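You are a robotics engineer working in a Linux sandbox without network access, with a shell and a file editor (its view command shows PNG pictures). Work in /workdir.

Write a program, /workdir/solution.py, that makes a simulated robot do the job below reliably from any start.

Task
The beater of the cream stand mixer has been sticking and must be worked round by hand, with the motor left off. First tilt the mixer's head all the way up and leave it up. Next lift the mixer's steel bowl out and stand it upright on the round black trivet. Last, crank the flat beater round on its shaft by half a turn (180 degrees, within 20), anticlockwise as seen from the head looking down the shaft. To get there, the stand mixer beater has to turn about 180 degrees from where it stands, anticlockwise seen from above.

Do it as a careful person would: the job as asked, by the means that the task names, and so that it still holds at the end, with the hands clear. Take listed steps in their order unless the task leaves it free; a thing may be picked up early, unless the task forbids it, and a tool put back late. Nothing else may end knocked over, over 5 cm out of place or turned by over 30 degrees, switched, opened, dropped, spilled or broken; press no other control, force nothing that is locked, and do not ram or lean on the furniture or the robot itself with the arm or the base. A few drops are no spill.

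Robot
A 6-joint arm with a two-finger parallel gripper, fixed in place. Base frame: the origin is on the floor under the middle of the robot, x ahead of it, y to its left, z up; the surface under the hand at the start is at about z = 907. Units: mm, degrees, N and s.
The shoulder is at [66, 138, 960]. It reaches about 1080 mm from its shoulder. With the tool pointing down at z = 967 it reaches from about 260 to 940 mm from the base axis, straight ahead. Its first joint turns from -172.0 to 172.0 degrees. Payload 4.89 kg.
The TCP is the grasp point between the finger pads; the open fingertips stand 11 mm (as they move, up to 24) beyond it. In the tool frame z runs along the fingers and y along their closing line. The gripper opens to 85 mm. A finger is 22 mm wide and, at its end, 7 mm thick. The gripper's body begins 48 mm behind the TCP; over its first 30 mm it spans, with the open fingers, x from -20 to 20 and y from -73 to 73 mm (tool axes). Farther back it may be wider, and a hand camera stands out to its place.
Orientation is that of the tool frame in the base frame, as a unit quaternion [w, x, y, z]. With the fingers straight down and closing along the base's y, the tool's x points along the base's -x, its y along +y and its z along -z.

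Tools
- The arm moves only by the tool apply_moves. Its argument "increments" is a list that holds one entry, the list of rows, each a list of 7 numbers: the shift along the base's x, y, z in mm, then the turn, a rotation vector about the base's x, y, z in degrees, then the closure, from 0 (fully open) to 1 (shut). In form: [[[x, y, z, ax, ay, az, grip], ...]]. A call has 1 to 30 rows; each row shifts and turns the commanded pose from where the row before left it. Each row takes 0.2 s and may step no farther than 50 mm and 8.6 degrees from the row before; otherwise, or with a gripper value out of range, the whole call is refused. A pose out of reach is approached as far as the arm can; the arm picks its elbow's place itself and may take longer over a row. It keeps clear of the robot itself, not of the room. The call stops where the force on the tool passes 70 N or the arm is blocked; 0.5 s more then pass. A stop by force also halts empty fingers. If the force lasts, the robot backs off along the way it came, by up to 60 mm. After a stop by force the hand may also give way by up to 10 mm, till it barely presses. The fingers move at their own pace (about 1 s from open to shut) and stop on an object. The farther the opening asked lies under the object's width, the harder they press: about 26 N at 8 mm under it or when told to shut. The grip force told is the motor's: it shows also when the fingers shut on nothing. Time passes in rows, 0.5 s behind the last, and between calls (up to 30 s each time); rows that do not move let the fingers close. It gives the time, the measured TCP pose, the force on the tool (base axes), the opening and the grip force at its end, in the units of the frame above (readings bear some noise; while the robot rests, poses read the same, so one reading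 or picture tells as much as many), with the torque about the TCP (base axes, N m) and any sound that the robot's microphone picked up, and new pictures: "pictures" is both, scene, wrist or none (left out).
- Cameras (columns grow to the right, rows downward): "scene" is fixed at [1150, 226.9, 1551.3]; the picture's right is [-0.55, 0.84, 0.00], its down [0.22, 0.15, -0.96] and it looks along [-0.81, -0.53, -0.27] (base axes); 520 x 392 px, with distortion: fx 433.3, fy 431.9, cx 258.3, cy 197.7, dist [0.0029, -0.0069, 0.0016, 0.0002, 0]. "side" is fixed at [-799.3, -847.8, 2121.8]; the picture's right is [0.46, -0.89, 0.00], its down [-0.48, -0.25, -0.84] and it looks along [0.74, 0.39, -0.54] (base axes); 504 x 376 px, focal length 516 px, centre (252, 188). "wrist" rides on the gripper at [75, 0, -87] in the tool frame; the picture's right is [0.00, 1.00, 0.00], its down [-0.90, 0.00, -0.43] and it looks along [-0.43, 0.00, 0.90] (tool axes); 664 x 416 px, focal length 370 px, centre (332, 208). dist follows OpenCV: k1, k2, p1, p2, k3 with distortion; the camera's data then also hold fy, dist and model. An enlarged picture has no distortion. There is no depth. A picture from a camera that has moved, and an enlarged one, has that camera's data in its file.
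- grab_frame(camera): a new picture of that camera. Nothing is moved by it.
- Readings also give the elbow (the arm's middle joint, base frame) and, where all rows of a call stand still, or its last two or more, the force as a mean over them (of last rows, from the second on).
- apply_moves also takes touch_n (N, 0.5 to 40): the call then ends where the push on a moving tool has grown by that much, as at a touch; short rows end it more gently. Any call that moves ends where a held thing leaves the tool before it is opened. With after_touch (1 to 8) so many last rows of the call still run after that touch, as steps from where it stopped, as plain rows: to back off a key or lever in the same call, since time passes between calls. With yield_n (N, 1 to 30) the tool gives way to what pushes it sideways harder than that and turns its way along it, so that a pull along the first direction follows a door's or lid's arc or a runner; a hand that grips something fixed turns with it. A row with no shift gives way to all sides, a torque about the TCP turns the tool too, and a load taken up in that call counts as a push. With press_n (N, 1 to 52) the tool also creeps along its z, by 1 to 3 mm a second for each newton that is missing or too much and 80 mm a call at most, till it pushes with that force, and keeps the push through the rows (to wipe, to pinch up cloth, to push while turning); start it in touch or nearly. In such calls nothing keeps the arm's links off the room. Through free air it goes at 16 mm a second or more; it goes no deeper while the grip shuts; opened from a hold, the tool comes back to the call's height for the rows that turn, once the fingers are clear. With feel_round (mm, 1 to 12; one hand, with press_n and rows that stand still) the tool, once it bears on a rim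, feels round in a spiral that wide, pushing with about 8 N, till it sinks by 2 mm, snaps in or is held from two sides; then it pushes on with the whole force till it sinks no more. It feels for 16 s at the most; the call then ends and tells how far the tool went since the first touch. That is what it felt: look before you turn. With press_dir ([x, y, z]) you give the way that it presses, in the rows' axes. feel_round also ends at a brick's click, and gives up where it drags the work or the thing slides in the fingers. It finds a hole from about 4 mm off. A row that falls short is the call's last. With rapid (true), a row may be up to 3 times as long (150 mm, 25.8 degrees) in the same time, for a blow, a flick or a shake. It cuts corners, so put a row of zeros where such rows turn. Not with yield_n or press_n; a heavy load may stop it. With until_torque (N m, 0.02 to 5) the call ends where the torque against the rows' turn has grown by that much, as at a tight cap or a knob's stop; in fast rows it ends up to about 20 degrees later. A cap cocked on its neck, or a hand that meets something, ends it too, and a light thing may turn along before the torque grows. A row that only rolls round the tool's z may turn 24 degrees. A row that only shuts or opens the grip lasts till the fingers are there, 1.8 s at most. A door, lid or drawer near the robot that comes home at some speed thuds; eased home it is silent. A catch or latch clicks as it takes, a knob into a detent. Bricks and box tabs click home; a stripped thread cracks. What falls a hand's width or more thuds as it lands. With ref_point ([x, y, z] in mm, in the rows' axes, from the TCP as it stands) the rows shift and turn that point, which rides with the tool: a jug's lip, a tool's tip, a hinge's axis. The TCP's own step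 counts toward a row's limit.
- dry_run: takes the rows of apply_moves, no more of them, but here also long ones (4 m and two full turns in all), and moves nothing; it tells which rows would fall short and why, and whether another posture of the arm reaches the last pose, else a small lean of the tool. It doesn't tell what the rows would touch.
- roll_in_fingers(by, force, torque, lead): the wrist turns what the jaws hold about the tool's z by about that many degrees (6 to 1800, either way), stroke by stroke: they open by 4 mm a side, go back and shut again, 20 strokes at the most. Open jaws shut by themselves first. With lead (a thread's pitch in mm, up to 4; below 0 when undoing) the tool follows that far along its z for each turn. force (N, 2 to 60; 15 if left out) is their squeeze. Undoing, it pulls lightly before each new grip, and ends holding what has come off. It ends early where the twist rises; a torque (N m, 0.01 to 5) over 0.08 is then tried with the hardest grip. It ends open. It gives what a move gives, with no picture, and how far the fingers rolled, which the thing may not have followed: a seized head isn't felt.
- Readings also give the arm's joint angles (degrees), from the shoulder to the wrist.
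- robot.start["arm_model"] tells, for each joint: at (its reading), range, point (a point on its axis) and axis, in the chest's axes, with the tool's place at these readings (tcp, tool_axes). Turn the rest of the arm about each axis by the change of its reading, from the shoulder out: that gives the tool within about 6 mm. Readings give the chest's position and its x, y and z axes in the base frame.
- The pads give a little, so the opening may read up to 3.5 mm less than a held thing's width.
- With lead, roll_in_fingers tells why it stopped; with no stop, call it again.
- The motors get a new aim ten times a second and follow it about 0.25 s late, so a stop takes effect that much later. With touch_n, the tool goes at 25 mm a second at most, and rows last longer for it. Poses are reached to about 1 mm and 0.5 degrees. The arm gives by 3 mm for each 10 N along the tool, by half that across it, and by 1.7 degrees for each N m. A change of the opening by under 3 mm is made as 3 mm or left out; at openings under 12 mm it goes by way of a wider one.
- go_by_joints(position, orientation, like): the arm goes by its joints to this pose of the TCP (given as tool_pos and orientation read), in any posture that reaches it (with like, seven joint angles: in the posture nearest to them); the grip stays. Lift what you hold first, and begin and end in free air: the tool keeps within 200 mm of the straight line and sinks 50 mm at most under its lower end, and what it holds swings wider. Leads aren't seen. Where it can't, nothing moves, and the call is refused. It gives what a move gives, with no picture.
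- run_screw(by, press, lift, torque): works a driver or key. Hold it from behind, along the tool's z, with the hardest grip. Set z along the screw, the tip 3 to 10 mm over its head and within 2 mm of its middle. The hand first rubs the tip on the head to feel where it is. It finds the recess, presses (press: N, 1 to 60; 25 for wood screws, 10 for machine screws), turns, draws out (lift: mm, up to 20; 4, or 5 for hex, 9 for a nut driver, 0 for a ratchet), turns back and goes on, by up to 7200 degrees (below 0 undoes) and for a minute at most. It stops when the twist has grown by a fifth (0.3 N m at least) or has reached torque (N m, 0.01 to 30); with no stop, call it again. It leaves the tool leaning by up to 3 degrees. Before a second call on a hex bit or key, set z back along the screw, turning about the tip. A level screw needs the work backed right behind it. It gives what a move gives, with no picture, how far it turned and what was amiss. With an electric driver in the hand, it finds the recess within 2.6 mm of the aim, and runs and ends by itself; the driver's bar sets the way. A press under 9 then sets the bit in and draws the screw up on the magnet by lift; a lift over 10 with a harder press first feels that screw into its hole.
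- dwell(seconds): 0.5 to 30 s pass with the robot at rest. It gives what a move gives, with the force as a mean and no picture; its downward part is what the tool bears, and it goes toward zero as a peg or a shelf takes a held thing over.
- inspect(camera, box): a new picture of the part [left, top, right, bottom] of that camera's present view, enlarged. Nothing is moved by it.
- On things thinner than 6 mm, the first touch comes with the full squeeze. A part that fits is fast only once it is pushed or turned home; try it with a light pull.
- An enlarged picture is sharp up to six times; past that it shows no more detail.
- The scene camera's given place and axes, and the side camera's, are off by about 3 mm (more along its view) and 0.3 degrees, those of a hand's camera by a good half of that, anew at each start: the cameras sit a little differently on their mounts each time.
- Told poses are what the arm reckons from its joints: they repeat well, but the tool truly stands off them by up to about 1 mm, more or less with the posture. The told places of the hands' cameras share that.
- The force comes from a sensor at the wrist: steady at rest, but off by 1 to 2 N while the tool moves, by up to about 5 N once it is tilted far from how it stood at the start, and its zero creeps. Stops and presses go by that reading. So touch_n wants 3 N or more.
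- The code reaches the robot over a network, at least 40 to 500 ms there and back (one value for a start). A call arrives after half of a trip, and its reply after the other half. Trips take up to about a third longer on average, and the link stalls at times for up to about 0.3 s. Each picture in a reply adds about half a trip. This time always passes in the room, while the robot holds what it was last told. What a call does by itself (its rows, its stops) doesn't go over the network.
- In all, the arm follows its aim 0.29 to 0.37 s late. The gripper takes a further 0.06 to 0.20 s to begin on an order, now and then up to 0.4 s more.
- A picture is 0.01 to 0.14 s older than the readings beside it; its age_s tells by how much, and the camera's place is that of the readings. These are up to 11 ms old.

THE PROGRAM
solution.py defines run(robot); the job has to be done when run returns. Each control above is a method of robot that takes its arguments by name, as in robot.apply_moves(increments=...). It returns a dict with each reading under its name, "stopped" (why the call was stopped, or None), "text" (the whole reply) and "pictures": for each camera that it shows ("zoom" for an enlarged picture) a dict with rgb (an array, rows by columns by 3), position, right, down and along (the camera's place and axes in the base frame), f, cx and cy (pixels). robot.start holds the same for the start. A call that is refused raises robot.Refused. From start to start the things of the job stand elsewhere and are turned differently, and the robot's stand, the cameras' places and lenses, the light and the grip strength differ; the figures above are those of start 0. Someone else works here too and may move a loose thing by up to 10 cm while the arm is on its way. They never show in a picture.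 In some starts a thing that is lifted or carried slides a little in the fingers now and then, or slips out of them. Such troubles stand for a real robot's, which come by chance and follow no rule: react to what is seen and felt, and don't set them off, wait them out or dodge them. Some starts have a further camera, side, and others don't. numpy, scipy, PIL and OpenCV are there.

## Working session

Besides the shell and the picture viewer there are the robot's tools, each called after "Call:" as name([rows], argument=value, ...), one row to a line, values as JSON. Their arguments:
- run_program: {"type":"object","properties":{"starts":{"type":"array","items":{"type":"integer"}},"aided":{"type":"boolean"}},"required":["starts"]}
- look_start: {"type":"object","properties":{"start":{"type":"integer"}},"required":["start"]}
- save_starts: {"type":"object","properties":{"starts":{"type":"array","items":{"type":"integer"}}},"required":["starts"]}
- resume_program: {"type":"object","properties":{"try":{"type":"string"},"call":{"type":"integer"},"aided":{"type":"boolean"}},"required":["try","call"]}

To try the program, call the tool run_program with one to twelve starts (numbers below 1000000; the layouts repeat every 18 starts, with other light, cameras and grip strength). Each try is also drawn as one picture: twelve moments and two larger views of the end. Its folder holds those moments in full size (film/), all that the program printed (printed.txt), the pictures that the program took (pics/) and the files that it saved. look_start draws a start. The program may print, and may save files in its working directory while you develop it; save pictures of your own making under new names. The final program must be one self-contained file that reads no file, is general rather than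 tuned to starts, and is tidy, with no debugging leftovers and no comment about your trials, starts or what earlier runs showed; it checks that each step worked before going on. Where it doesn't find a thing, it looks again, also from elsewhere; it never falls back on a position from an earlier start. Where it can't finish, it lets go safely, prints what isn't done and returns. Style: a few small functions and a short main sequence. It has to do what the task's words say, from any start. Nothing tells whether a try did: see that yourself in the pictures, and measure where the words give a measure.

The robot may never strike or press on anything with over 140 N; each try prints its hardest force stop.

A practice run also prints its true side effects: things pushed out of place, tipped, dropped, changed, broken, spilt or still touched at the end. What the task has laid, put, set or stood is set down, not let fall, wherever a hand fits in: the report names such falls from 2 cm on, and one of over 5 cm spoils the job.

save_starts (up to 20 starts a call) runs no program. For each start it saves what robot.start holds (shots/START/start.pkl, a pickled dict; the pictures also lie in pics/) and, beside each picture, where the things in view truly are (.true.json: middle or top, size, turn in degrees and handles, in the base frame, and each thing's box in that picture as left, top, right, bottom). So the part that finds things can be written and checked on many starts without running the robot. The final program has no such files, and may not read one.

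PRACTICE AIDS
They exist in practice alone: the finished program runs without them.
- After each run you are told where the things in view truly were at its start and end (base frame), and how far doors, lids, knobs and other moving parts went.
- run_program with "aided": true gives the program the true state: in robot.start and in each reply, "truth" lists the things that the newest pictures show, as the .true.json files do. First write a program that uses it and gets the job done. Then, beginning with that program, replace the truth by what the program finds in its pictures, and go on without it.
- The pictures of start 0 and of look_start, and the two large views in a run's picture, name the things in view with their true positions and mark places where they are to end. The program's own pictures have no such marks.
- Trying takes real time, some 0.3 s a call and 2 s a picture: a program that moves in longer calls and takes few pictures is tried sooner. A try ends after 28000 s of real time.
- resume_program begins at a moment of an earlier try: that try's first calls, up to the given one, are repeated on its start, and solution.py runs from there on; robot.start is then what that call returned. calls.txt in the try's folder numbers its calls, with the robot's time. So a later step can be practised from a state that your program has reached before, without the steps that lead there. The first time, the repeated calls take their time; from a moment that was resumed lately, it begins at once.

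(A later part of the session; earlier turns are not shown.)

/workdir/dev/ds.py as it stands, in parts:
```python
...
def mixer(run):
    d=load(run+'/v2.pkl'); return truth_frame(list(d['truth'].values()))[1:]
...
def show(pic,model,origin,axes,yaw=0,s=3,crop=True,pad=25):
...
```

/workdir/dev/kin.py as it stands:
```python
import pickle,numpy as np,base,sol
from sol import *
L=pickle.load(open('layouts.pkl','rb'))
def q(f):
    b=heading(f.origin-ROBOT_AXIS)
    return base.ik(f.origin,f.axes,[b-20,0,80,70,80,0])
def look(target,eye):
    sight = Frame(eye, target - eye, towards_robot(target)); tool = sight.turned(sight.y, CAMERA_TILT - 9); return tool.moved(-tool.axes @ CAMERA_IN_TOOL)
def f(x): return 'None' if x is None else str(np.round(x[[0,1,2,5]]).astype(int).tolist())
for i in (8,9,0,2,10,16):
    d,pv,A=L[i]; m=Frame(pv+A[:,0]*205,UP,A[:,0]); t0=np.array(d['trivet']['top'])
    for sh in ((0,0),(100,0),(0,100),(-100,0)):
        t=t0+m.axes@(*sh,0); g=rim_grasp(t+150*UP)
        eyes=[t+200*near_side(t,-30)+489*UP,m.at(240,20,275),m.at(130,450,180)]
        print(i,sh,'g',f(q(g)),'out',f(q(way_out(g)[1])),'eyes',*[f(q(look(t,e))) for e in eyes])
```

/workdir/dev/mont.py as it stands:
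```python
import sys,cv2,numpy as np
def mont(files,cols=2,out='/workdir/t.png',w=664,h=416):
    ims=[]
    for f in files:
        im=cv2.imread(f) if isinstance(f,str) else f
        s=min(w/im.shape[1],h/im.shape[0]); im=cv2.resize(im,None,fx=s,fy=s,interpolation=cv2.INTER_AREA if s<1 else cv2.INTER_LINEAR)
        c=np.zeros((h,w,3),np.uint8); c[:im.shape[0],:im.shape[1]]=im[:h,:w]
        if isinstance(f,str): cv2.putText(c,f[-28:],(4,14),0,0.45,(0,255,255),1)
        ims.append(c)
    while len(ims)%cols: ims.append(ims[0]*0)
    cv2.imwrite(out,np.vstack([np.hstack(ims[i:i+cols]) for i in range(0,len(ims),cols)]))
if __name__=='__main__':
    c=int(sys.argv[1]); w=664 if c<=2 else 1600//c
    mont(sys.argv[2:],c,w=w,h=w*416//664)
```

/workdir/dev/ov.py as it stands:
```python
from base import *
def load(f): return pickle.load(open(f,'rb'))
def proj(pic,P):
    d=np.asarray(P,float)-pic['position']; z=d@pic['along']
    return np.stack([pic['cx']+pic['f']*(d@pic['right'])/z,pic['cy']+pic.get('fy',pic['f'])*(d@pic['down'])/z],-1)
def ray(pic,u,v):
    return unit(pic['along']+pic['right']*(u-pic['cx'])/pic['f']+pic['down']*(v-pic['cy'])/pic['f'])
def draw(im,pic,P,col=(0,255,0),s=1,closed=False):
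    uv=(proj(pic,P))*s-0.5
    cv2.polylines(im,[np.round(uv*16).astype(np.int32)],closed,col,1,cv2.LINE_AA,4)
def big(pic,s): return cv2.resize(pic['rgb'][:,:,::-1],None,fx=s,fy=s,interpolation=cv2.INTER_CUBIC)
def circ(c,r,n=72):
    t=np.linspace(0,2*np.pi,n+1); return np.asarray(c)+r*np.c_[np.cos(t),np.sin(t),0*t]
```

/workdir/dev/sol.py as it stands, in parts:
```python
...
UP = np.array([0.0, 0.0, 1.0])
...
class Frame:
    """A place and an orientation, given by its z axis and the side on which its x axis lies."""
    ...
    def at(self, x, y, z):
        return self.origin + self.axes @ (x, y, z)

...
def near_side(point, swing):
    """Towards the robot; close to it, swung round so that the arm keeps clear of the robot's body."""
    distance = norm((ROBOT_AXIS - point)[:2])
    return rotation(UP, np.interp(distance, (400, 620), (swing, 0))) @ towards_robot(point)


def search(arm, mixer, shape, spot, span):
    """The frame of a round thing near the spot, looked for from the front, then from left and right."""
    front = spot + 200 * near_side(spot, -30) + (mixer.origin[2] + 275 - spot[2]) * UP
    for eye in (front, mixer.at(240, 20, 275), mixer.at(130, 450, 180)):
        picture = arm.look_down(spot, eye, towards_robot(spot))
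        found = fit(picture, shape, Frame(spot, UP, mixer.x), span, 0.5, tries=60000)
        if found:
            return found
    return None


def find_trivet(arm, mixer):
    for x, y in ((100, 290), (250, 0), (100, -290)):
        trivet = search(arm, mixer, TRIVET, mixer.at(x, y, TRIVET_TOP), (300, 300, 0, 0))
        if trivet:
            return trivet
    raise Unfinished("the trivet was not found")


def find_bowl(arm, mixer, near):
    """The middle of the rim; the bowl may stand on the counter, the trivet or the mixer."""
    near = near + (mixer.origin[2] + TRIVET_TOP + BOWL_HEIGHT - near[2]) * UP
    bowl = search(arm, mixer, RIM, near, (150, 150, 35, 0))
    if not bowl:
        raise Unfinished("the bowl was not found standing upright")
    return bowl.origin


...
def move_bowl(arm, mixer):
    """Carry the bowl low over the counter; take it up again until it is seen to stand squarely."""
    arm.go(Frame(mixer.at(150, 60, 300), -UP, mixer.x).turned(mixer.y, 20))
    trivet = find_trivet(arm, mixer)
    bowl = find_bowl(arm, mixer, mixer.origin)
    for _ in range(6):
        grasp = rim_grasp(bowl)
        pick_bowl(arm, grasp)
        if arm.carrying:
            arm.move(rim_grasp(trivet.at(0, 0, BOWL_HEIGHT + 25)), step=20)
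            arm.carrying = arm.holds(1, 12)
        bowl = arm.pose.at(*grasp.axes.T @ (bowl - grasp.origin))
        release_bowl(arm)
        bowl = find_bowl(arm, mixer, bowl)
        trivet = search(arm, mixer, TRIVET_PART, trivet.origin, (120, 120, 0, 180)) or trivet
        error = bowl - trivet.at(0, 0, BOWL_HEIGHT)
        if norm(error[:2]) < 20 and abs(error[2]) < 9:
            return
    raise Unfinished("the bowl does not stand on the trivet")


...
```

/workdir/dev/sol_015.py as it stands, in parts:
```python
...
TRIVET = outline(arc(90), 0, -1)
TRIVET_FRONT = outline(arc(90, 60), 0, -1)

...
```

```bash
cd /workdir; for s in 1012 1016 1019; do echo == $s; grep -E "pick_bowl|move<move_bowl|release|RIM|TRIVET" runs/019_start$s/log.txt | grep -vE "move<go<pick|grip<release" | sed -E 's/ q \[[^]]*\]//; s/<move_bowl//; s/ T \[[^]]*\]//; s/ head .*//; s/the force on the tool changed.*//' | cut -c1-150; done
```

```text
== 1012
   FIT f05_TRIVET score 0.94  at [ 399.1 -423.1  926.3] off [ 18.4 -13.6   0. ] yaw -0.0
   FIT f06_RIM score 0.90  at [ 683.9 -321.6 1097.5] off [-0.9 -1.4 21.2] yaw -0.0
24 42 move<pick_bowl p [588, -301, 1082] F [0.8, -0.1, 0.3] w 31.6 0.0  
25 43 grip<pick_bowl p [588, -301, 1082] F [-0.3, 1.1, 1.0] w 7.1 44.5  
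26 45 move<pick_bowl p [579, -299, 1098] F [1.7, 0.1, -6.1] w 7.1 45.1  
27 49 move p [302, -409, 1085] F [1.3, 0.3, -5.3] w 7.1 44.5  
28 51 move<release_bowl p [302, -409, 1059] F [1.4, 0.0, -4.8] w 6.5 44.5 stopped in row 9: 
30 54 move<release_bowl p [249, -448, 1160] F [1.1, 0.3, -0.4] w 32.0 0.0  
   FIT f07_RIM score 1.00  at [ 399.8 -417.6 1075.4] off [ 3.7 -3.9 -0.9] yaw -0.0
   FIT f08_TRIVET_PART score 0.57  at [ 439.4 -440.9  926.3] off [-40.5 -17.5   0. ] yaw -6.7
36 65 move<pick_bowl p [302, -407, 1060] F [0.5, -0.3, 0.4] w 32.0 0.4  
37 67 grip<pick_bowl p [302, -407, 1060] F [-0.5, 0.6, 0.7] w 6.1 43.8  
38 68 move<pick_bowl p [293, -406, 1076] F [1.3, 0.5, -5.1] w 6.5 44.8  
39 70 move p [347, -407, 1086] F [0.7, 0.1, -5.4] w 6.5 44.3  
40 72 move<release_bowl p [347, -407, 1060] F [0.9, 0.1, -5.0] w 6.1 43.7 stopped in row 8: 
42 75 move<release_bowl p [286, -434, 1161] F [0.7, -0.3, 0.5] w 32.0 0.1  
   FIT f09_RIM score 0.96  at [ 440.6 -440.4 1075.1] off [-0.5 -1.3 -1.2] yaw -0.0
   FIT f10_TRIVET_PART score 1.11  at [ 400.1 -422.5  926.3] off [40.2 16.4  0. ] yaw 34.9
48 87 move<pick_bowl p [348, -407, 1059] F [0.9, 0.3, 0.0] w 32.3 0.0  
49 88 grip<pick_bowl p [348, -406, 1059] F [-0.4, 1.2, 0.1] w 6.5 44.4  
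50 90 move<pick_bowl p [340, -403, 1077] F [1.0, 0.4, -6.0] w 6.5 44.5  
51 91 move p [303, -409, 1085] F [0.9, -0.1, -5.6] w 6.8 44.7  
52 94 move<release_bowl p [302, -409, 1060] F [1.2, 0.3, -5.6] w 6.5 44.4 stopped in row 8: 
54 97 move<release_bowl p [249, -448, 1162] F [1.1, 0.4, 0.2] w 32.0 0.0  
   FIT f11_RIM score 1.02  at [ 399.5 -420.8 1075.4] off [ 1.7 -0.4 -0.9] yaw -0.0
   FIT f12_TRIVET_PART score 0.55  at [ 437.8 -445.9  926.3] off [-42.8 -11.8   0. ] yaw -32.7
60 108 move<pick_bowl p [303, -408, 1059] F [1.0, 0.1, 0.7] w 32.0 0.1  
61 109 grip<pick_bowl p [303, -408, 1059] F [-0.6, 1.1, 0.4] w 7.1 44.6  
62 111 move<pick_bowl p [292, -408, 1077] F [1.3, 0.2, -6.3] w 6.8 44.4  
63 112 move p [347, -409, 1085] F [0.2, 0.7, -6.4] w 6.8 44.3  
64 115 move<release_bowl p [347, -410, 1059] F [1.3, 0.6, -5.2] w 6.5 44.4 stopped in row 8: 
66 118 move<release_bowl p [285, -435, 1161] F [0.7, 0.7, -0.5] w 32.0 0.1  
   FIT f13_RIM score 0.97  at [ 440.8 -442.2 1074.6] off [ 0.7 -4.2 -1.7] yaw -0.0
   FIT f14_TRIVET_PART score 1.09  at [ 399.9 -423.2  926.3] off [42.5 12.4  0. ] yaw 37.4
72 129 move<pick_bowl p [350, -407, 1059] F [0.6, 0.4, -0.5] w 31.6 0.0  
73 131 grip<pick_bowl p [349, -407, 1059] F [-0.9, 0.5, 0.0] w 6.5 44.6  
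74 132 move<pick_bowl p [340, -404, 1076] F [0.1, -0.4, -6.5] w 6.5 44.5  
75 134 move p [303, -409, 1086] F [1.7, 0.9, -5.9] w 6.5 44.0  
76 136 move<release_bowl p [303, -410, 1058] F [0.8, 0.2, -5.6] w 6.5 44.6 stopped in row 8: 
78 139 move<release_bowl p [249, -448, 1159] F [0.8, 1.0, 0.4] w 32.0 0.1  
   FIT f15_RIM score 1.00  at [ 401.7 -422.  1075.5] off [-0.7 -1.6 -0.8] yaw -0.0
   FIT f16_TRIVET_PART score 0.75  at [ 399.4 -422.7  926.3] off [0.7 0.  0. ] yaw -1.3
== 1016
   FIT f05_TRIVET score 0.66  at [ 271.  -346.8  930.6] off [104.   23.8   0. ] yaw 0.0
   FIT f06_RIM score 0.90  at [ 644.7 -306.  1100.8] off [-2.  -0.6 20.2] yaw 0.0
24 49 move<pick_bowl p [548, -285, 1085] F [2.8, 0.6, 3.4] w 32.5 0.0  
25 51 grip<pick_bowl p [548, -284, 1086] F [1.2, 1.3, 4.1] w 7.8 30.3  
26 53 move<pick_bowl p [540, -282, 1100] F [2.5, 1.1, -2.8] w 8.4 30.3  
27 58 move p [190, -402, 1091] F [0.5, 0.0, -3.9] w 8.4 29.1  
28 60 move<release_bowl p [190, -403, 1063] F [0.9, -0.5, -2.4] w 6.8 29.2 stopped in row 8: 
30 64 move<release_bowl p [177, -468, 1165] F [0.3, -0.4, 1.4] w 32.5 0.1  
   FIT f07_RIM score 1.00  at [ 266.4 -341.7 1078.4] off [ 7.   0.3 -2.1] yaw 0.0
   FIT f08_TRIVET_PART score 0.61  at [ 276.9 -476.8  930.6] off [-104.    78.1    0. ] yaw 137.0
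36 76 move<pick_bowl p [187, -399, 1063] F [0.7, -0.4, 3.3] w 31.9 1.0  
37 78 grip<pick_bowl p [187, -399, 1063] F [-0.5, -0.2, 1.8] w 6.8 29.6  
38 80 move<pick_bowl p [179, -406, 1079] F [0.6, -0.8, -4.3] w 7.1 30.1  
39 83 move p [182, -451, 1090] F [2.1, 0.1, -4.0] w 5.6 29.0  
40 85 move<release_bowl p [182, -451, 1067] F [2.7, 0.5, -2.4] w 5.3 28.9 stopped in row 7: 
42 89 move<release_bowl p [124, -482, 1168] F [2.3, 0.4, 2.9] w 31.9 0.0  
   FIT f09_RIM score 0.98  at [ 277.4 -491.7 1060. ] off [-11.9   8.7 -20.5] yaw 0.0
   FIT f10_TRIVET_PART score 0.83  at [ 269.  -347.6  930.6] off [104.8 -76.    0. ] yaw -121.4
48 102 move<pick_bowl p [186, -457, 1045] F [3.2, 1.4, 4.0] w 31.9 0.1  
49 104 grip<pick_bowl p [186, -457, 1044] F [0.9, 0.8, 3.0] w 8.1 29.5  
50 106 move<pick_bowl p [177, -452, 1062] F [3.3, 1.0, -3.5] w 7.8 29.9  
51 108 move p [187, -402, 1090] F [0.2, -0.5, -4.7] w 7.8 29.8  
52 111 move<release_bowl p [187, -403, 1061] F [0.8, 0.0, -2.6] w 7.1 29.8 stopped in row 9: 
54 115 move<release_bowl p [174, -468, 1162] F [0.8, -0.6, 1.5] w 31.6 0.2  
   FIT f11_RIM score 1.00  at [ 254.3 -338.6 1078.7] off [15.4  5.5 -1.9] yaw 0.0
   FIT f12_TRIVET_PART score 0.64  at [ 273.3 -374.4  930.6] off [-23.4  13.7   0. ] yaw -92.2
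60 127 move<pick_bowl p [174, -395, 1063] F [0.9, -0.2, 3.6] w 32.5 0.4  
61 129 grip<pick_bowl p [174, -395, 1063] F [-0.3, -1.2, 1.4] w 6.8 30.0  
62 131 move<pick_bowl p [166, -400, 1080] F [0.3, -0.8, -4.8] w 7.1 30.0  
63 132 move p [183, -414, 1089] F [0.6, -0.3, -4.3] w 7.1 29.9  
64 135 move<release_bowl p [183, -414, 1064] F [1.2, -0.1, -1.5] w 5.6 28.9 stopped in row 8: 
66 138 move<release_bowl p [157, -475, 1165] F [0.8, -0.4, 2.1] w 31.9 0.1  
   FIT f13_RIM score 1.01  at [ 257.2 -357.6 1078.6] off [23.2  1.2 -2. ] yaw 0.0
   FIT f14_TRIVET_PART score 0.87  at [ 268.8 -347.   930.6] off [ 24. -14.   0.] yaw -36.6
== 1019
   FIT f05_TRIVET score 0.85  at [ 358.9 -373.6  937.7] off [ 94.9 -14.1   0. ] yaw 0.0
   FIT f06_RIM score 0.89  at [ 692.2 -311.5 1109.2] off [-1.9 -0.2 21.5] yaw 0.0
24 51 move<pick_bowl p [596, -293, 1093] F [-1.6, -1.7, 0.7] w 32.5 0.0  
25 52 grip<pick_bowl p [596, -293, 1093] F [-2.6, -1.1, 1.0] w 5.5 36.6  
26 54 move<pick_bowl p [586, -290, 1111] F [-1.3, -1.7, -5.6] w 6.0 36.5  
27 59 move p [264, -399, 1096] F [-0.5, -1.1, -5.5] w 5.2 36.8  
28 62 move<release_bowl p [264, -399, 1073] F [-0.4, -1.5, -5.1] w 5.2 36.6 stopped in row 7: 
30 65 move<release_bowl p [230, -456, 1175] F [-0.6, -1.1, 0.7] w 32.0 0.0  
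   FIT f07_RIM score 1.04  at [ 355.9 -369.  1087.1] off [ 4.4 -1.1 -0.6] yaw 0.0
   FIT f08_TRIVET_PART score 0.65  at [ 403.4 -500.3  937.7] off [-120.    60.3    0. ] yaw 139.3
36 77 move<pick_bowl p [262, -398, 1071] F [-1.1, -1.5, 1.1] w 31.5 0.0  
37 79 grip<pick_bowl p [262, -398, 1071] F [-1.7, -1.5, 1.1] w 5.5 36.9  
38 81 move<pick_bowl p [253, -401, 1089] F [-0.6, -0.9, -5.4] w 5.5 36.6  
39 84 move p [324, -442, 1097] F [-2.3, -2.0, -6.6] w 5.5 36.7  
40 87 move<release_bowl p [324, -443, 1052] F [-1.8, -3.1, -4.5] w 5.2 36.7 stopped in row 12: 
42 91 move<release_bowl p [258, -452, 1154] F [-2.0, -1.6, -0.3] w 32.0 0.1  
   FIT f09_RIM score 1.06  at [ 404.8 -509.3 1068.5] off [ -8.    5.9 -19.2] yaw 0.0
   FIT f10_TRIVET_PART score 0.89  at [ 357.9 -374.5  937.7] off [120. -59.   0.] yaw -123.4
48 105 move<pick_bowl p [328, -448, 1053] F [-2.4, -1.9, 0.3] w 32.5 0.0  
49 106 grip<pick_bowl p [328, -447, 1053] F [-2.5, -0.7, 0.4] w 6.8 38.0  
50 108 move<pick_bowl p [321, -442, 1069] F [-1.2, -2.9, -5.6] w 7.2 37.9  
51 111 move p [264, -400, 1098] F [-1.0, -1.0, -5.3] w 3.2 33.5  
52 113 move<release_bowl p [263, -400, 1088] F [-0.9, -1.3, -4.1] w 3.2 34.0 stopped in row 5: 
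54 116 move<release_bowl p [229, -457, 1190] F [-1.0, -0.7, 0.7] w 32.0 0.0  
   FIT f11_RIM score 1.04  at [ 359.9 -370.1 1087.5] off [ 1.5 -4.1 -0.1] yaw 0.0
   FIT f12_TRIVET_PART score 0.89  at [ 355.7 -364.3  937.7] off [ 8.7 -5.8  0. ] yaw -13.5
```

```bash
cd /workdir/dev; cat > vf.py <<'E'
import sys,pickle,glob
from ds import *
from mont import mont
ims=[]
for a in sys.argv[2:]:
    r,n=a.split(':'); d=pickle.load(open(glob.glob(f'../runs/{r}/f{int(n):02d}_*.pkl')[0],'rb'))
    im=show(d['pic'],d['shape'],*d['got'],crop=False,s=2); cv2.putText(im,a+' %.2f'%d['score'],(5,30),0,1,(0,255,255),2); ims.append(im)
c=int(sys.argv[1]); mont(ims,c,w=1600//c,h=1600//c*416//664)
E
python3 vf.py 3 019_start1012:8 019_start1012:10 019_start1016:5 019_start1016:8 019_start1016:12 019_start1019:8
```

```text
(no output)
```

View /workdir/t.png

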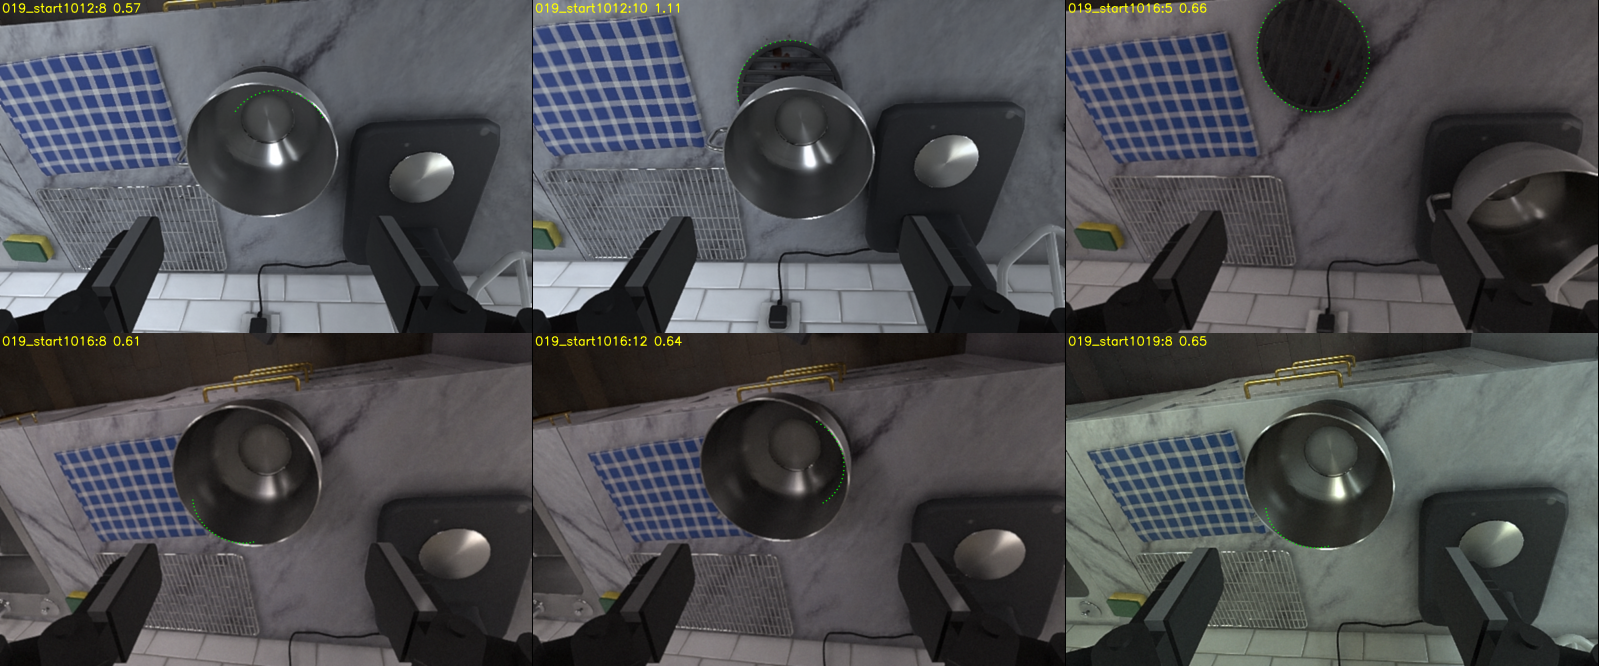

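```bash
cd /workdir/dev; python3 - <<'E'
s=open('sol.py').read()
s=s.replace('TRIVET_PART','TRIVET_FRONT')
s=s.replace("def search(arm, mixer, shape, spot, span):","def search(arm, mixer, shape, spot, span, least):")
s=s.replace("front = spot + 200 * near_side(spot, -30) + (mixer.origin[2] + 275 - spot[2]) * UP","front = spot + 250 * near_side(spot, -35) + (mixer.origin[2] + 230 - spot[2]) * UP")
s=s.replace("Frame(spot, UP, mixer.x), span, 0.5, tries=60000)","Frame(spot, UP, eye - spot), span, least, tries=60000)")
s=s.replace("(300, 300, 0, 0))","(300, 300, 0, 0), 0.5)").replace("(150, 150, 35, 0))","(150, 150, 35, 0), 0.5)").replace("(120, 120, 0, 180))","(120, 120, 0, 0), 0.65)")
s=s.replace("((100, 290), (250, 0), (100, -290))","((130, 290), (200, 0), (130, -290))")
s=s.replace("mixer.at(240, 20, 275), mixer.at(130, 450, 180)","mixer.at(240, 20, 230), mixer.at(130, 480, 150)")
open('sol.py','w').write(s)
d=open('dbg.py').read().replace('TRIVET_PART','TRIVET_FRONT'); open('dbg.py','w').write(d)
k=open('kin.py').read().replace("eyes=[t+200*near_side(t,-30)+489*UP,m.at(240,20,275),m.at(130,450,180)]","eyes=[t+250*near_side(t,-35)+444*UP,m.at(240,20,230),m.at(130,480,150)]"); open('kin.py','w').write(k)
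E
python3 kin.py | sed 's/g .*eyes//' | awk 'NR%4==1||NR<5'; cat sol.py dbg.py > ../solution.py
cat > summ.py <<'E'
import sys,re,glob
for d in sorted(glob.glob('/workdir/runs/'+sys.argv[1]+'_start*'),key=lambda d:int(d.split('start')[1])):
    L=open(d+'/log.txt').read().split('\n')
    fits=' '.join((lambda m:''.join(w[:2 if '_' not in m.group(1) else 1] for w in m.group(1).split('_')).lower()+'%d'%round(100*float(m.group(2))))(re.search(r'f\d+_([A-Z_]+) score (\S+)',l))+('!' if 'REJECT' in l else '') for l in L if 'FIT' in l)
    g=[re.search(r' w (\S+)',l).group(1) for l in L if 'grip<pick' in l or 'move<move_bowl' in l]
    st=[l.split()[2].split('<')[1][:5] for l in L if 'stopped' in l]
    Q=[list(map(int,re.search(r'q \[(.*?)\]',l).group(1).split(','))) for l in L if ' q [' in l]
    print(d.split('start')[1],fits,'|',*g,'| q1',min(q[0] for q in Q),'q4',min(q[3] for q in Q),*st,[l.split()[2]+l[l.index(']',l.index(' q ['))+1:][:90] for l in L if 'sound' in l or 'short' in l])
E
```

```text
8 (0, 0)  [-47, -23, 87, 10] [-32, 13, 53, 34] [-86, 29, 45, -35]
8 (100, 0)  [-43, -32, 90, 17] [-34, 16, 50, 38] [-85, 33, 41, -30]
8 (0, 100)  [-64, -23, 88, 5] [-32, 13, 51, 47] [-87, 27, 48, -16]
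8 (-100, 0)  [-62, -21, 87, -7] [-30, 10, 58, 31] [-89, 24, 50, -38]
9 (0, 0)  [-45, -23, 87, 6] [-29, 13, 52, 31] [-85, 28, 45, -39]
0 (0, 0)  [-56, -23, 89, -1] [-37, 10, 58, 25] [-90, 35, 35, -42]
2 (0, 0)  [-63, -20, 87, -10] [-35, 17, 48, 24] [-84, 53, 1, -39]
10 (0, 0)  [-61, -10, 79, -18] [-20, 9, 59, 21] [-82, 22, 53, -44]
16 (0, 0)  [-63, 0, 70, -16] [-30, 11, 58, 14] [-85, 36, 30, -42]
```

Call:
run_program(starts=[1012,1016,1019,1020,1021,1022,1023,1024,1025,1026,1027,1028])

```text
start 1012: the program ran to its end; ended at 139 s after 68 calls; force stops 0; side effects: none; picture: runs/020_start1012/film.png
truly, at the start (base frame, mm): stand mixer head middle [737.0, -379.0, 1193.0], turned to -0.0 degrees (shut 0.0, open 50.0); mixer bowl middle [668.0, -333.0, 1023.0], turned -137.0 degrees; trivet top [399.0, -421.0, 926.0], turned -139.0 degrees; stand mixer beater middle [681.0, -320.0, 1035.0], turned to 0.0 degrees (shut 0.0, open 180.0)
truly, at the end (base frame, mm): stand mixer head middle [795.0, -441.0, 1269.0], turned to 50.0 degrees (shut 0.0, open 50.0); mixer bowl middle [388.0, -428.0, 1001.0], turned -127.0 degrees; trivet top [399.0, -421.0, 926.0], turned -139.0 degrees; stand mixer beater middle [677.0, -315.0, 1229.0], turned to 179.8 degrees (shut 0.0, open 180.0); stand mixer speed dial middle [776.0, -527.0, 1214.0], turned to 0.0 degrees (shut 0.0, open 120.0); stand mixer middle [729.0, -371.0, 1020.0], turned -137.0 degrees; trivet middle [399.0, -421.0, 917.0], turned -139.0 degrees
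truly, parts that move: stand mixer head turns from 0 (shut) to 50 (open) degrees: -0 at the start, -0 to 50 on the way, 50 at the end; stand mixer beater turns from 0 (shut) to 180 (open) degrees: 0 at the start, -0.2 to 179.8 on the way, 179.8 at the end; stand mixer speed dial turns from 0 (shut) to 120 (open) degrees: 0 at the start, 0 to 0 on the way, 0 at the end; wall unit top drawer slides from 0 (shut) to 420 (open) mm: 0 at the start, 0 to 0 on the way, 0 at the end
Done: the head is up, the bowl is on the trivet and the beater has made half a turn.

start 1016: the program ran to its end; ended at 164 s after 72 calls; force stops 0; side effects: none; picture: runs/020_start1016/film.png
truly, at the start (base frame, mm): stand mixer head middle [696.0, -366.0, 1198.0], turned to -0.0 degrees (shut 0.0, open 50.0); mixer bowl middle [630.0, -315.0, 1028.0], turned -140.0 degrees; trivet top [271.0, -346.0, 930.0], turned 104.0 degrees; stand mixer beater middle [644.0, -304.0, 1040.0], turned to 0.0 degrees (shut 0.0, open 180.0)
truly, at the end (base frame, mm): stand mixer head middle [750.0, -432.0, 1274.0], turned to 50.0 degrees (shut 0.0, open 50.0); mixer bowl middle [272.0, -353.0, 1006.0], turned -87.0 degrees; trivet top [270.0, -346.0, 930.0], turned 104.0 degrees; stand mixer beater middle [640.0, -298.0, 1234.0], turned to 179.6 degrees (shut 0.0, open 180.0); stand mixer speed dial middle [726.0, -516.0, 1219.0], turned to 0.0 degrees (shut 0.0, open 120.0); stand mixer middle [689.0, -358.0, 1024.0], turned -140.0 degrees
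truly, parts that move: stand mixer head turns from 0 (shut) to 50 (open) degrees: -0 at the start, -0 to 50 on the way, 50 at the end; stand mixer beater turns from 0 (shut) to 180 (open) degrees: 0 at the start, 0 to 179.6 on the way, 179.6 at the end; stand mixer speed dial turns from 0 (shut) to 120 (open) degrees: 0 at the start, 0 to 0 on the way, 0 at the end; wall unit top drawer slides from 0 (shut) to 420 (open) mm: 0 at the start, 0 to 0 on the way, 0 at the end
Done: the head is up, the bowl is on the trivet and the beater has made half a turn.

start 1019: the program ran to its end; ended at 160 s after 68 calls; force stops 0; side effects: none; picture: runs/020_start1019/film.png
truly, at the start (base frame, mm): stand mixer head middle [752.0, -366.0, 1203.0], turned to -0.0 degrees (shut 0.0, open 50.0); mixer bowl middle [681.0, -323.0, 1033.0], turned -134.0 degrees; trivet top [361.0, -372.0, 936.0], turned 70.0 degrees; stand mixer beater middle [693.0, -310.0, 1045.0], turned to 0.0 degrees (shut 0.0, open 180.0)
truly, at the end (base frame, mm): stand mixer head middle [813.0, -425.0, 1279.0], turned to 50.0 degrees (shut 0.0, open 50.0); mixer bowl middle [353.0, -383.0, 1011.0], turned -107.0 degrees; trivet top [361.0, -372.0, 936.0], turned 70.0 degrees; stand mixer beater middle [688.0, -305.0, 1239.0], turned to 179.6 degrees (shut 0.0, open 180.0); stand mixer speed dial middle [798.0, -512.0, 1224.0], turned to 0.0 degrees (shut 0.0, open 120.0); stand mixer middle [744.0, -359.0, 1030.0], turned -134.0 degrees; trivet middle [361.0, -372.0, 927.0], turned 70.0 degrees
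truly, parts that move: stand mixer head turns from 0 (shut) to 50 (open) degrees: -0 at the start, -0 to 50 on the way, 50 at the end; stand mixer beater turns from 0 (shut) to 180 (open) degrees: 0 at the start, -0.1 to 179.7 on the way, 179.6 at the end; stand mixer speed dial turns from 0 (shut) to 120 (open) degrees: 0 at the start, 0 to 0 on the way, 0 at the end; wall unit top drawer slides from 0 (shut) to 420 (open) mm: 0 at the start, 0 to 0 on the way, 0 at the end
Done: the head is up, the bowl is on the trivet and the beater has made half a turn.

start 1020: the program ran to its end; ended at 157 s after 68 calls; force stops 0; side effects: none; picture: runs/020_start1020/film.png
truly, at the start (base frame, mm): stand mixer head middle [675.0, -408.0, 1202.0], turned to -0.0 degrees (shut 0.0, open 50.0); mixer bowl middle [609.0, -358.0, 1032.0], turned -140.0 degrees; trivet top [309.0, -371.0, 934.0], turned -132.0 degrees; stand mixer beater middle [623.0, -346.0, 1044.0], turned to 0.0 degrees (shut 0.0, open 180.0)
truly, at the end (base frame, mm): stand mixer head middle [730.0, -473.0, 1278.0], turned to 49.8 degrees (shut 0.0, open 50.0); mixer bowl middle [308.0, -386.0, 1009.0], turned -98.0 degrees; trivet top [309.0, -371.0, 934.0], turned -132.0 degrees; stand mixer beater middle [618.0, -341.0, 1237.0], turned to 180.6 degrees (shut 0.0, open 180.0); stand mixer speed dial middle [707.0, -558.0, 1223.0], turned to 0.0 degrees (shut 0.0, open 120.0); stand mixer middle [668.0, -400.0, 1028.0], turned -140.0 degrees; trivet middle [309.0, -371.0, 925.0], turned -132.0 degrees
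truly, parts that move: stand mixer head turns from 0 (shut) to 50 (open) degrees: -0 at the start, -0 to 50 on the way, 49.8 at the end; stand mixer beater turns from 0 (shut) to 180 (open) degrees: 0 at the start, 0 to 180.6 on the way, 180.6 at the end; stand mixer speed dial turns from 0 (shut) to 120 (open) degrees: 0 at the start, 0 to 0 on the way, 0 at the end; wall unit top drawer slides from 0 (shut) to 420 (open) mm: 0 at the start, 0 to 0 on the way, 0 at the end
Done: the head is up, the bowl is on the trivet and the beater has made half a turn.

start 1021: the program ran to its end; ended at 140 s after 68 calls; force stops 0; side effects: none; picture: runs/020_start1021/film.png
truly, at the start (base frame, mm): stand mixer head middle [737.0, -293.0, 1189.0], turned to -0.0 degrees (shut 0.0, open 50.0); mixer bowl middle [666.0, -251.0, 1019.0], turned -134.0 degrees; trivet top [367.0, -322.0, 921.0], turned 156.0 degrees; stand mixer beater middle [678.0, -238.0, 1030.0], turned to 0.0 degrees (shut 0.0, open 180.0)
truly, at the end (base frame, mm): stand mixer head middle [799.0, -352.0, 1265.0], turned to 50.0 degrees (shut 0.0, open 50.0); mixer bowl middle [365.0, -340.0, 996.0], turned -94.0 degrees; trivet top [367.0, -322.0, 921.0], turned 156.0 degrees; stand mixer beater middle [673.0, -233.0, 1225.0], turned to 179.3 degrees (shut 0.0, open 180.0); stand mixer speed dial middle [785.0, -439.0, 1210.0], turned to 0.0 degrees (shut 0.0, open 120.0); stand mixer middle [729.0, -286.0, 1015.0], turned -134.0 degrees; trivet middle [367.0, -322.0, 912.0], turned 156.0 degrees
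truly, parts that move: stand mixer head turns from 0 (shut) to 50 (open) degrees: -0 at the start, -0 to 50 on the way, 50 at the end; stand mixer beater turns from 0 (shut) to 180 (open) degrees: 0 at the start, -0.2 to 179.3 on the way, 179.3 at the end; stand mixer speed dial turns from 0 (shut) to 120 (open) degrees: 0 at the start, 0 to 0 on the way, 0 at the end; wall unit top drawer slides from 0 (shut) to 420 (open) mm: 0 at the start, 0 to 0 on the way, 0 at the end
Done: the head is up, the bowl is on the trivet and the beater has made half a turn.

start 1022: the program ran to its end; ended at 144 s after 68 calls; force stops 0; side effects: none; picture: runs/020_start1022/film.png
truly, at the start (base frame, mm): stand mixer head middle [672.0, -401.0, 1203.0], turned to -0.0 degrees (shut 0.0, open 50.0); mixer bowl middle [604.0, -353.0, 1033.0], turned -139.0 degrees; trivet top [381.0, -475.0, 936.0], turned -44.0 degrees; stand mixer beater middle [618.0, -341.0, 1045.0], turned to 0.0 degrees (shut 0.0, open 180.0)
truly, at the end (base frame, mm): stand mixer head middle [728.0, -466.0, 1279.0], turned to 50.0 degrees (shut 0.0, open 50.0); mixer bowl middle [368.0, -480.0, 1011.0], turned -142.0 degrees; trivet top [381.0, -475.0, 936.0], turned -44.0 degrees; stand mixer beater middle [614.0, -335.0, 1239.0], turned to 178.6 degrees (shut 0.0, open 180.0); stand mixer speed dial middle [705.0, -551.0, 1224.0], turned to 0.0 degrees (shut 0.0, open 120.0); stand mixer middle [664.0, -393.0, 1030.0], turned -139.0 degrees
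truly, parts that move: stand mixer head turns from 0 (shut) to 50 (open) degrees: -0 at the start, -0 to 50 on the way, 50 at the end; stand mixer beater turns from 0 (shut) to 180 (open) degrees: 0 at the start, 0 to 178.6 on the way, 178.6 at the end; stand mixer speed dial turns from 0 (shut) to 120 (open) degrees: 0 at the start, 0 to 0 on the way, 0 at the end; wall unit top drawer slides from 0 (shut) to 420 (open) mm: 0 at the start, 0 to 0 on the way, 0 at the end
Done: the head is up, the bowl is on the trivet and the beater has made half a turn.

start 1023: the program ran to its end; ended at 159 s after 68 calls; force stops 0; side effects: none; picture: runs/020_start1023/film.png
truly, at the start (base frame, mm): stand mixer head middle [755.0, -353.0, 1192.0], turned to -0.0 degrees (shut 0.0, open 50.0); mixer bowl middle [686.0, -307.0, 1022.0], turned -137.0 degrees; trivet top [354.0, -395.0, 924.0], turned -131.0 degrees; stand mixer beater middle [699.0, -294.0, 1033.0], turned to 0.0 degrees (shut 0.0, open 180.0)
truly, at the end (base frame, mm): stand mixer head middle [813.0, -415.0, 1268.0], turned to 50.0 degrees (shut 0.0, open 50.0); mixer bowl middle [343.0, -413.0, 999.0], turned -120.0 degrees; trivet top [354.0, -395.0, 924.0], turned -131.0 degrees; stand mixer beater middle [695.0, -289.0, 1228.0], turned to 180.1 degrees (shut 0.0, open 180.0); stand mixer speed dial middle [794.0, -502.0, 1212.0], turned to 0.0 degrees (shut 0.0, open 120.0); stand mixer middle [747.0, -345.0, 1018.0], turned -137.0 degrees
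truly, parts that move: stand mixer head turns from 0 (shut) to 50 (open) degrees: -0 at the start, -0 to 50 on the way, 50 at the end; stand mixer beater turns from 0 (shut) to 180 (open) degrees: 0 at the start, -0.3 to 180.1 on the way, 180.1 at the end; stand mixer speed dial turns from 0 (shut) to 120 (open) degrees: 0 at the start, 0 to 0 on the way, 0 at the end; wall unit top drawer slides from 0 (shut) to 420 (open) mm: 0 at the start, 0 to 0 on the way, 0 at the end
Done: the head is up, the bowl is on the trivet and the beater has made half a turn.

start 1024: the program ran to its end; ended at 143 s after 68 calls; force stops 0; side effects: none; picture: runs/020_start1024/film.png
truly, at the start (base frame, mm): stand mixer head middle [759.0, -384.0, 1199.0], turned to -0.0 degrees (shut 0.0, open 50.0); mixer bowl middle [689.0, -340.0, 1029.0], turned -135.0 degrees; trivet top [531.0, -509.0, 931.0], turned 127.0 degrees; stand mixer beater middle [702.0, -327.0, 1040.0], turned to 0.0 degrees (shut 0.0, open 180.0)
truly, at the end (base frame, mm): stand mixer head middle [820.0, -444.0, 1275.0], turned to 50.0 degrees (shut 0.0, open 50.0); mixer bowl middle [513.0, -515.0, 1006.0], turned -154.0 degrees; trivet top [531.0, -509.0, 931.0], turned 127.0 degrees; stand mixer beater middle [697.0, -322.0, 1235.0], turned to 178.8 degrees (shut 0.0, open 180.0); stand mixer speed dial middle [804.0, -530.0, 1220.0], turned to 0.0 degrees (shut 0.0, open 120.0); stand mixer middle [752.0, -376.0, 1025.0], turned -135.0 degrees
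truly, parts that move: stand mixer head turns from 0 (shut) to 50 (open) degrees: -0 at the start, -0 to 50 on the way, 50 at the end; stand mixer beater turns from 0 (shut) to 180 (open) degrees: 0 at the start, 0 to 178.8 on the way, 178.8 at the end; stand mixer speed dial turns from 0 (shut) to 120 (open) degrees: 0 at the start, 0 to 0 on the way, 0 at the end; wall unit top drawer slides from 0 (shut) to 420 (open) mm: 0 at the start, 0 to 0 on the way, 0 at the end
Done: the head is up, the bowl is on the trivet and the beater has made half a turn.

start 1025: the program ran to its end; ended at 148 s after 68 calls; force stops 0; side effects: none; picture: runs/020_start1025/film.png
truly, at the start (base frame, mm): stand mixer head middle [756.0, -321.0, 1197.0], turned to -0.0 degrees (shut 0.0, open 50.0); mixer bowl middle [684.0, -280.0, 1027.0], turned -132.0 degrees; trivet top [390.0, -392.0, 929.0], turned 36.0 degrees; stand mixer beater middle [696.0, -267.0, 1038.0], turned to 0.0 degrees (shut 0.0, open 180.0)
truly, at the end (base frame, mm): stand mixer head middle [820.0, -378.0, 1273.0], turned to 50.0 degrees (shut 0.0, open 50.0); mixer bowl middle [381.0, -404.0, 1004.0], turned -118.0 degrees; trivet top [390.0, -392.0, 929.0], turned 36.0 degrees; stand mixer beater middle [691.0, -262.0, 1233.0], turned to 179.4 degrees (shut 0.0, open 180.0); stand mixer speed dial middle [808.0, -465.0, 1218.0], turned to 0.0 degrees (shut 0.0, open 120.0); stand mixer middle [748.0, -314.0, 1023.0], turned -132.0 degrees
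truly, parts that move: stand mixer head turns from 0 (shut) to 50 (open) degrees: -0 at the start, -0 to 50 on the way, 50 at the end; stand mixer beater turns from 0 (shut) to 180 (open) degrees: 0 at the start, -0.3 to 179.4 on the way, 179.4 at the end; stand mixer speed dial turns from 0 (shut) to 120 (open) degrees: 0 at the start, 0 to 0 on the way, 0 at the end; wall unit top drawer slides from 0 (shut) to 420 (open) mm: 0 at the start, 0 to 0 on the way, 0 at the end
Done: the head is up, the bowl is on the trivet and the beater has made half a turn.

start 1026: the program ran to its end; ended at 143 s after 68 calls; force stops 0; side effects: none; picture: runs/020_start1026/film.png
truly, at the start (base frame, mm): stand mixer head middle [673.0, -419.0, 1191.0], turned to -0.0 degrees (shut 0.0, open 50.0); mixer bowl middle [609.0, -367.0, 1021.0], turned -142.0 degrees; trivet top [311.0, -395.0, 924.0], turned -140.0 degrees; stand mixer beater middle [623.0, -355.0, 1033.0], turned to 0.0 degrees (shut 0.0, open 180.0)
truly, at the end (base frame, mm): stand mixer head middle [726.0, -486.0, 1267.0], turned to 50.0 degrees (shut 0.0, open 50.0); mixer bowl middle [305.0, -412.0, 999.0], turned -112.0 degrees; trivet top [311.0, -395.0, 924.0], turned -140.0 degrees; stand mixer beater middle [619.0, -350.0, 1227.0], turned to 179.1 degrees (shut 0.0, open 180.0); stand mixer speed dial middle [699.0, -570.0, 1212.0], turned to 0.0 degrees (shut 0.0, open 120.0); stand mixer middle [666.0, -410.0, 1018.0], turned -142.0 degrees; trivet middle [311.0, -395.0, 915.0], turned -140.0 degrees
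truly, parts that move: stand mixer head turns from 0 (shut) to 50 (open) degrees: -0 at the start, -0 to 50 on the way, 50 at the end; stand mixer beater turns from 0 (shut) to 180 (open) degrees: 0 at the start, 0 to 179.1 on the way, 179.1 at the end; stand mixer speed dial turns from 0 (shut) to 120 (open) degrees: 0 at the start, 0 to 0 on the way, 0 at the end; wall unit top drawer slides from 0 (shut) to 420 (open) mm: 0 at the start, 0 to 0 on the way, 0 at the end
Done: the head is up, the bowl is on the trivet and the beater has made half a turn.

start 1027: the program ran to its end; ended at 149 s after 68 calls; force stops 0; side effects: none; picture: runs/020_start1027/film.png
truly, at the start (base frame, mm): stand mixer head middle [752.0, -261.0, 1196.0], turned to -0.0 degrees (shut 0.0, open 50.0); mixer bowl middle [678.0, -224.0, 1026.0], turned -130.0 degrees; trivet top [368.0, -314.0, 929.0], turned 83.0 degrees; stand mixer beater middle [690.0, -210.0, 1038.0], turned to 0.0 degrees (shut 0.0, open 180.0)
truly, at the end (base frame, mm): stand mixer head middle [817.0, -316.0, 1272.0], turned to 49.8 degrees (shut 0.0, open 50.0); mixer bowl middle [359.0, -328.0, 1004.0], turned -93.0 degrees; trivet top [368.0, -314.0, 929.0], turned 83.0 degrees; stand mixer beater middle [685.0, -205.0, 1232.0], turned to 179.9 degrees (shut 0.0, open 180.0); stand mixer speed dial middle [809.0, -404.0, 1217.0], turned to 0.0 degrees (shut 0.0, open 120.0); stand mixer middle [744.0, -255.0, 1023.0], turned -130.0 degrees; trivet middle [368.0, -314.0, 920.0], turned 83.0 degrees
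truly, parts that move: stand mixer head turns from 0 (shut) to 50 (open) degrees: -0 at the start, -0 to 50 on the way, 49.8 at the end; stand mixer beater turns from 0 (shut) to 180 (open) degrees: 0 at the start, 0 to 179.9 on the way, 179.9 at the end; stand mixer speed dial turns from 0 (shut) to 120 (open) degrees: 0 at the start, 0 to 0 on the way, 0 at the end; wall unit top drawer slides from 0 (shut) to 420 (open) mm: 0 at the start, 0 to 0 on the way, 0 at the end
Done: the head is up, the bowl is on the trivet and the beater has made half a turn.

start 1028: the program ran to its end; ended at 143 s after 68 calls; force stops 0; side effects: none; picture: runs/020_start1028/film.png
truly, at the start (base frame, mm): stand mixer head middle [735.0, -418.0, 1193.0], turned to -0.0 degrees (shut 0.0, open 50.0); mixer bowl middle [667.0, -371.0, 1023.0], turned -138.0 degrees; trivet top [365.0, -430.0, 926.0], turned 76.0 degrees; stand mixer beater middle [680.0, -358.0, 1035.0], turned to 0.0 degrees (shut 0.0, open 180.0)
truly, at the end (base frame, mm): stand mixer head middle [792.0, -481.0, 1269.0], turned to 50.0 degrees (shut 0.0, open 50.0); mixer bowl middle [357.0, -441.0, 1001.0], turned -125.0 degrees; trivet top [365.0, -430.0, 926.0], turned 76.0 degrees; stand mixer beater middle [676.0, -353.0, 1229.0], turned to 179.3 degrees (shut 0.0, open 180.0); stand mixer speed dial middle [772.0, -567.0, 1214.0], turned to 0.0 degrees (shut 0.0, open 120.0); stand mixer middle [728.0, -410.0, 1020.0], turned -138.0 degrees; trivet middle [365.0, -430.0, 917.0], turned 76.0 degrees
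truly, parts that move: stand mixer head turns from 0 (shut) to 50 (open) degrees: -0 at the start, -0 to 50 on the way, 50 at the end; stand mixer beater turns from 0 (shut) to 180 (open) degrees: 0 at the start, -0.2 to 179.3 on the way, 179.3 at the end; stand mixer speed dial turns from 0 (shut) to 120 (open) degrees: 0 at the start, 0 to 0 on the way, 0 at the end; wall unit top drawer slides from 0 (shut) to 420 (open) mm: 0 at the start, 0 to 0 on the way, 0 at the end
Done: the head is up, the bowl is on the trivet and the beater has made half a turn.
```

```bash
cd /workdir; python3 dev/summ.py 020
```

```text
1012 he82 he91 ha82 be93 tr93 ri80 ri93 tf77 be47 be55 be42 be52 be38 be54 be41 be54 be47 | 6.8 7.1 | q1 -88 q4 26 swing relea []
1016 he83 he87 ha80 be88 tr84 ri76 ri88 tf60! tf55! tf77 be42 be53 be43 be49 be32 be55 be41 be54 be43 | 7.8 2.8 | q1 -87 q4 35 swing relea []
1019 he84 he90 ha82 be87 tr96 ri79 ri92 tf74 be46 be57 be40 be46 be38 be55 be39 be58 be45 | 5.5 4.8 | q1 -84 q4 20 swing relea []
1020 he84 he90 ha88 be98 tr102 ri82 ri91 tf81 be44 be56 be50 be53 be39 be56 be42 be55 be49 | 6.8 6.8 | q1 -85 q4 35 swing relea []
1021 he80 he87 ha82 be82 tr80 ri71 ri84 tf76 be43 be55 be37 be41 be37 be52 be37 be55 be43 | 6.5 7.2 | q1 -75 q4 36 swing relea []
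1022 he76 he85 ha78 be81 tr77 ri72 ri87 tf67 be39 be49 be43 be45 be34 be49 be39 be48 be42 | 5.5 6.0 | q1 -94 q4 36 swing relea []
1023 he89 he90 ha85 be100 tr111 ri85 ri89 tf108 be48 be61 be48 be55 be42 be54 be49 be60 be49 | 6.8 7.2 | q1 -87 q4 24 swing relea []
1024 he81 he86 ha80 be73 tr86 ri76 ri87 tf88 be37 be48 be38 be42 be30 be52 be37 be48 be39 | 6.8 7.2 | q1 -82 q4 15 swing relea []
1025 he89 he89 ha84 be88 tr96 ri79 ri84 tf92 be49 be59 be48 be56 be36 be55 be48 be58 be48 | 6.5 6.8 | q1 -85 q4 29 swing relea []
1026 he87 he88 ha83 be89 tr92 ri75 ri84 tf76 be45 be58 be46 be54 be38 be55 be45 be58 be46 | 7.2 7.2 | q1 -89 q4 37 swing relea []
1027 he83 he88 ha83 be97 tr101 ri78 ri93 tf80 be47 be55 be41 be50 be40 be52 be41 be54 be46 | 7.6 8.8 | q1 -74 q4 36 swing relea []
1028 he87 he90 ha84 be93 tr93 ri76 ri85 tf72 be48 be59 be47 be56 be29 be55 be47 be59 be46 | 6.0 6.0 | q1 -91 q4 18 swing relea []
```

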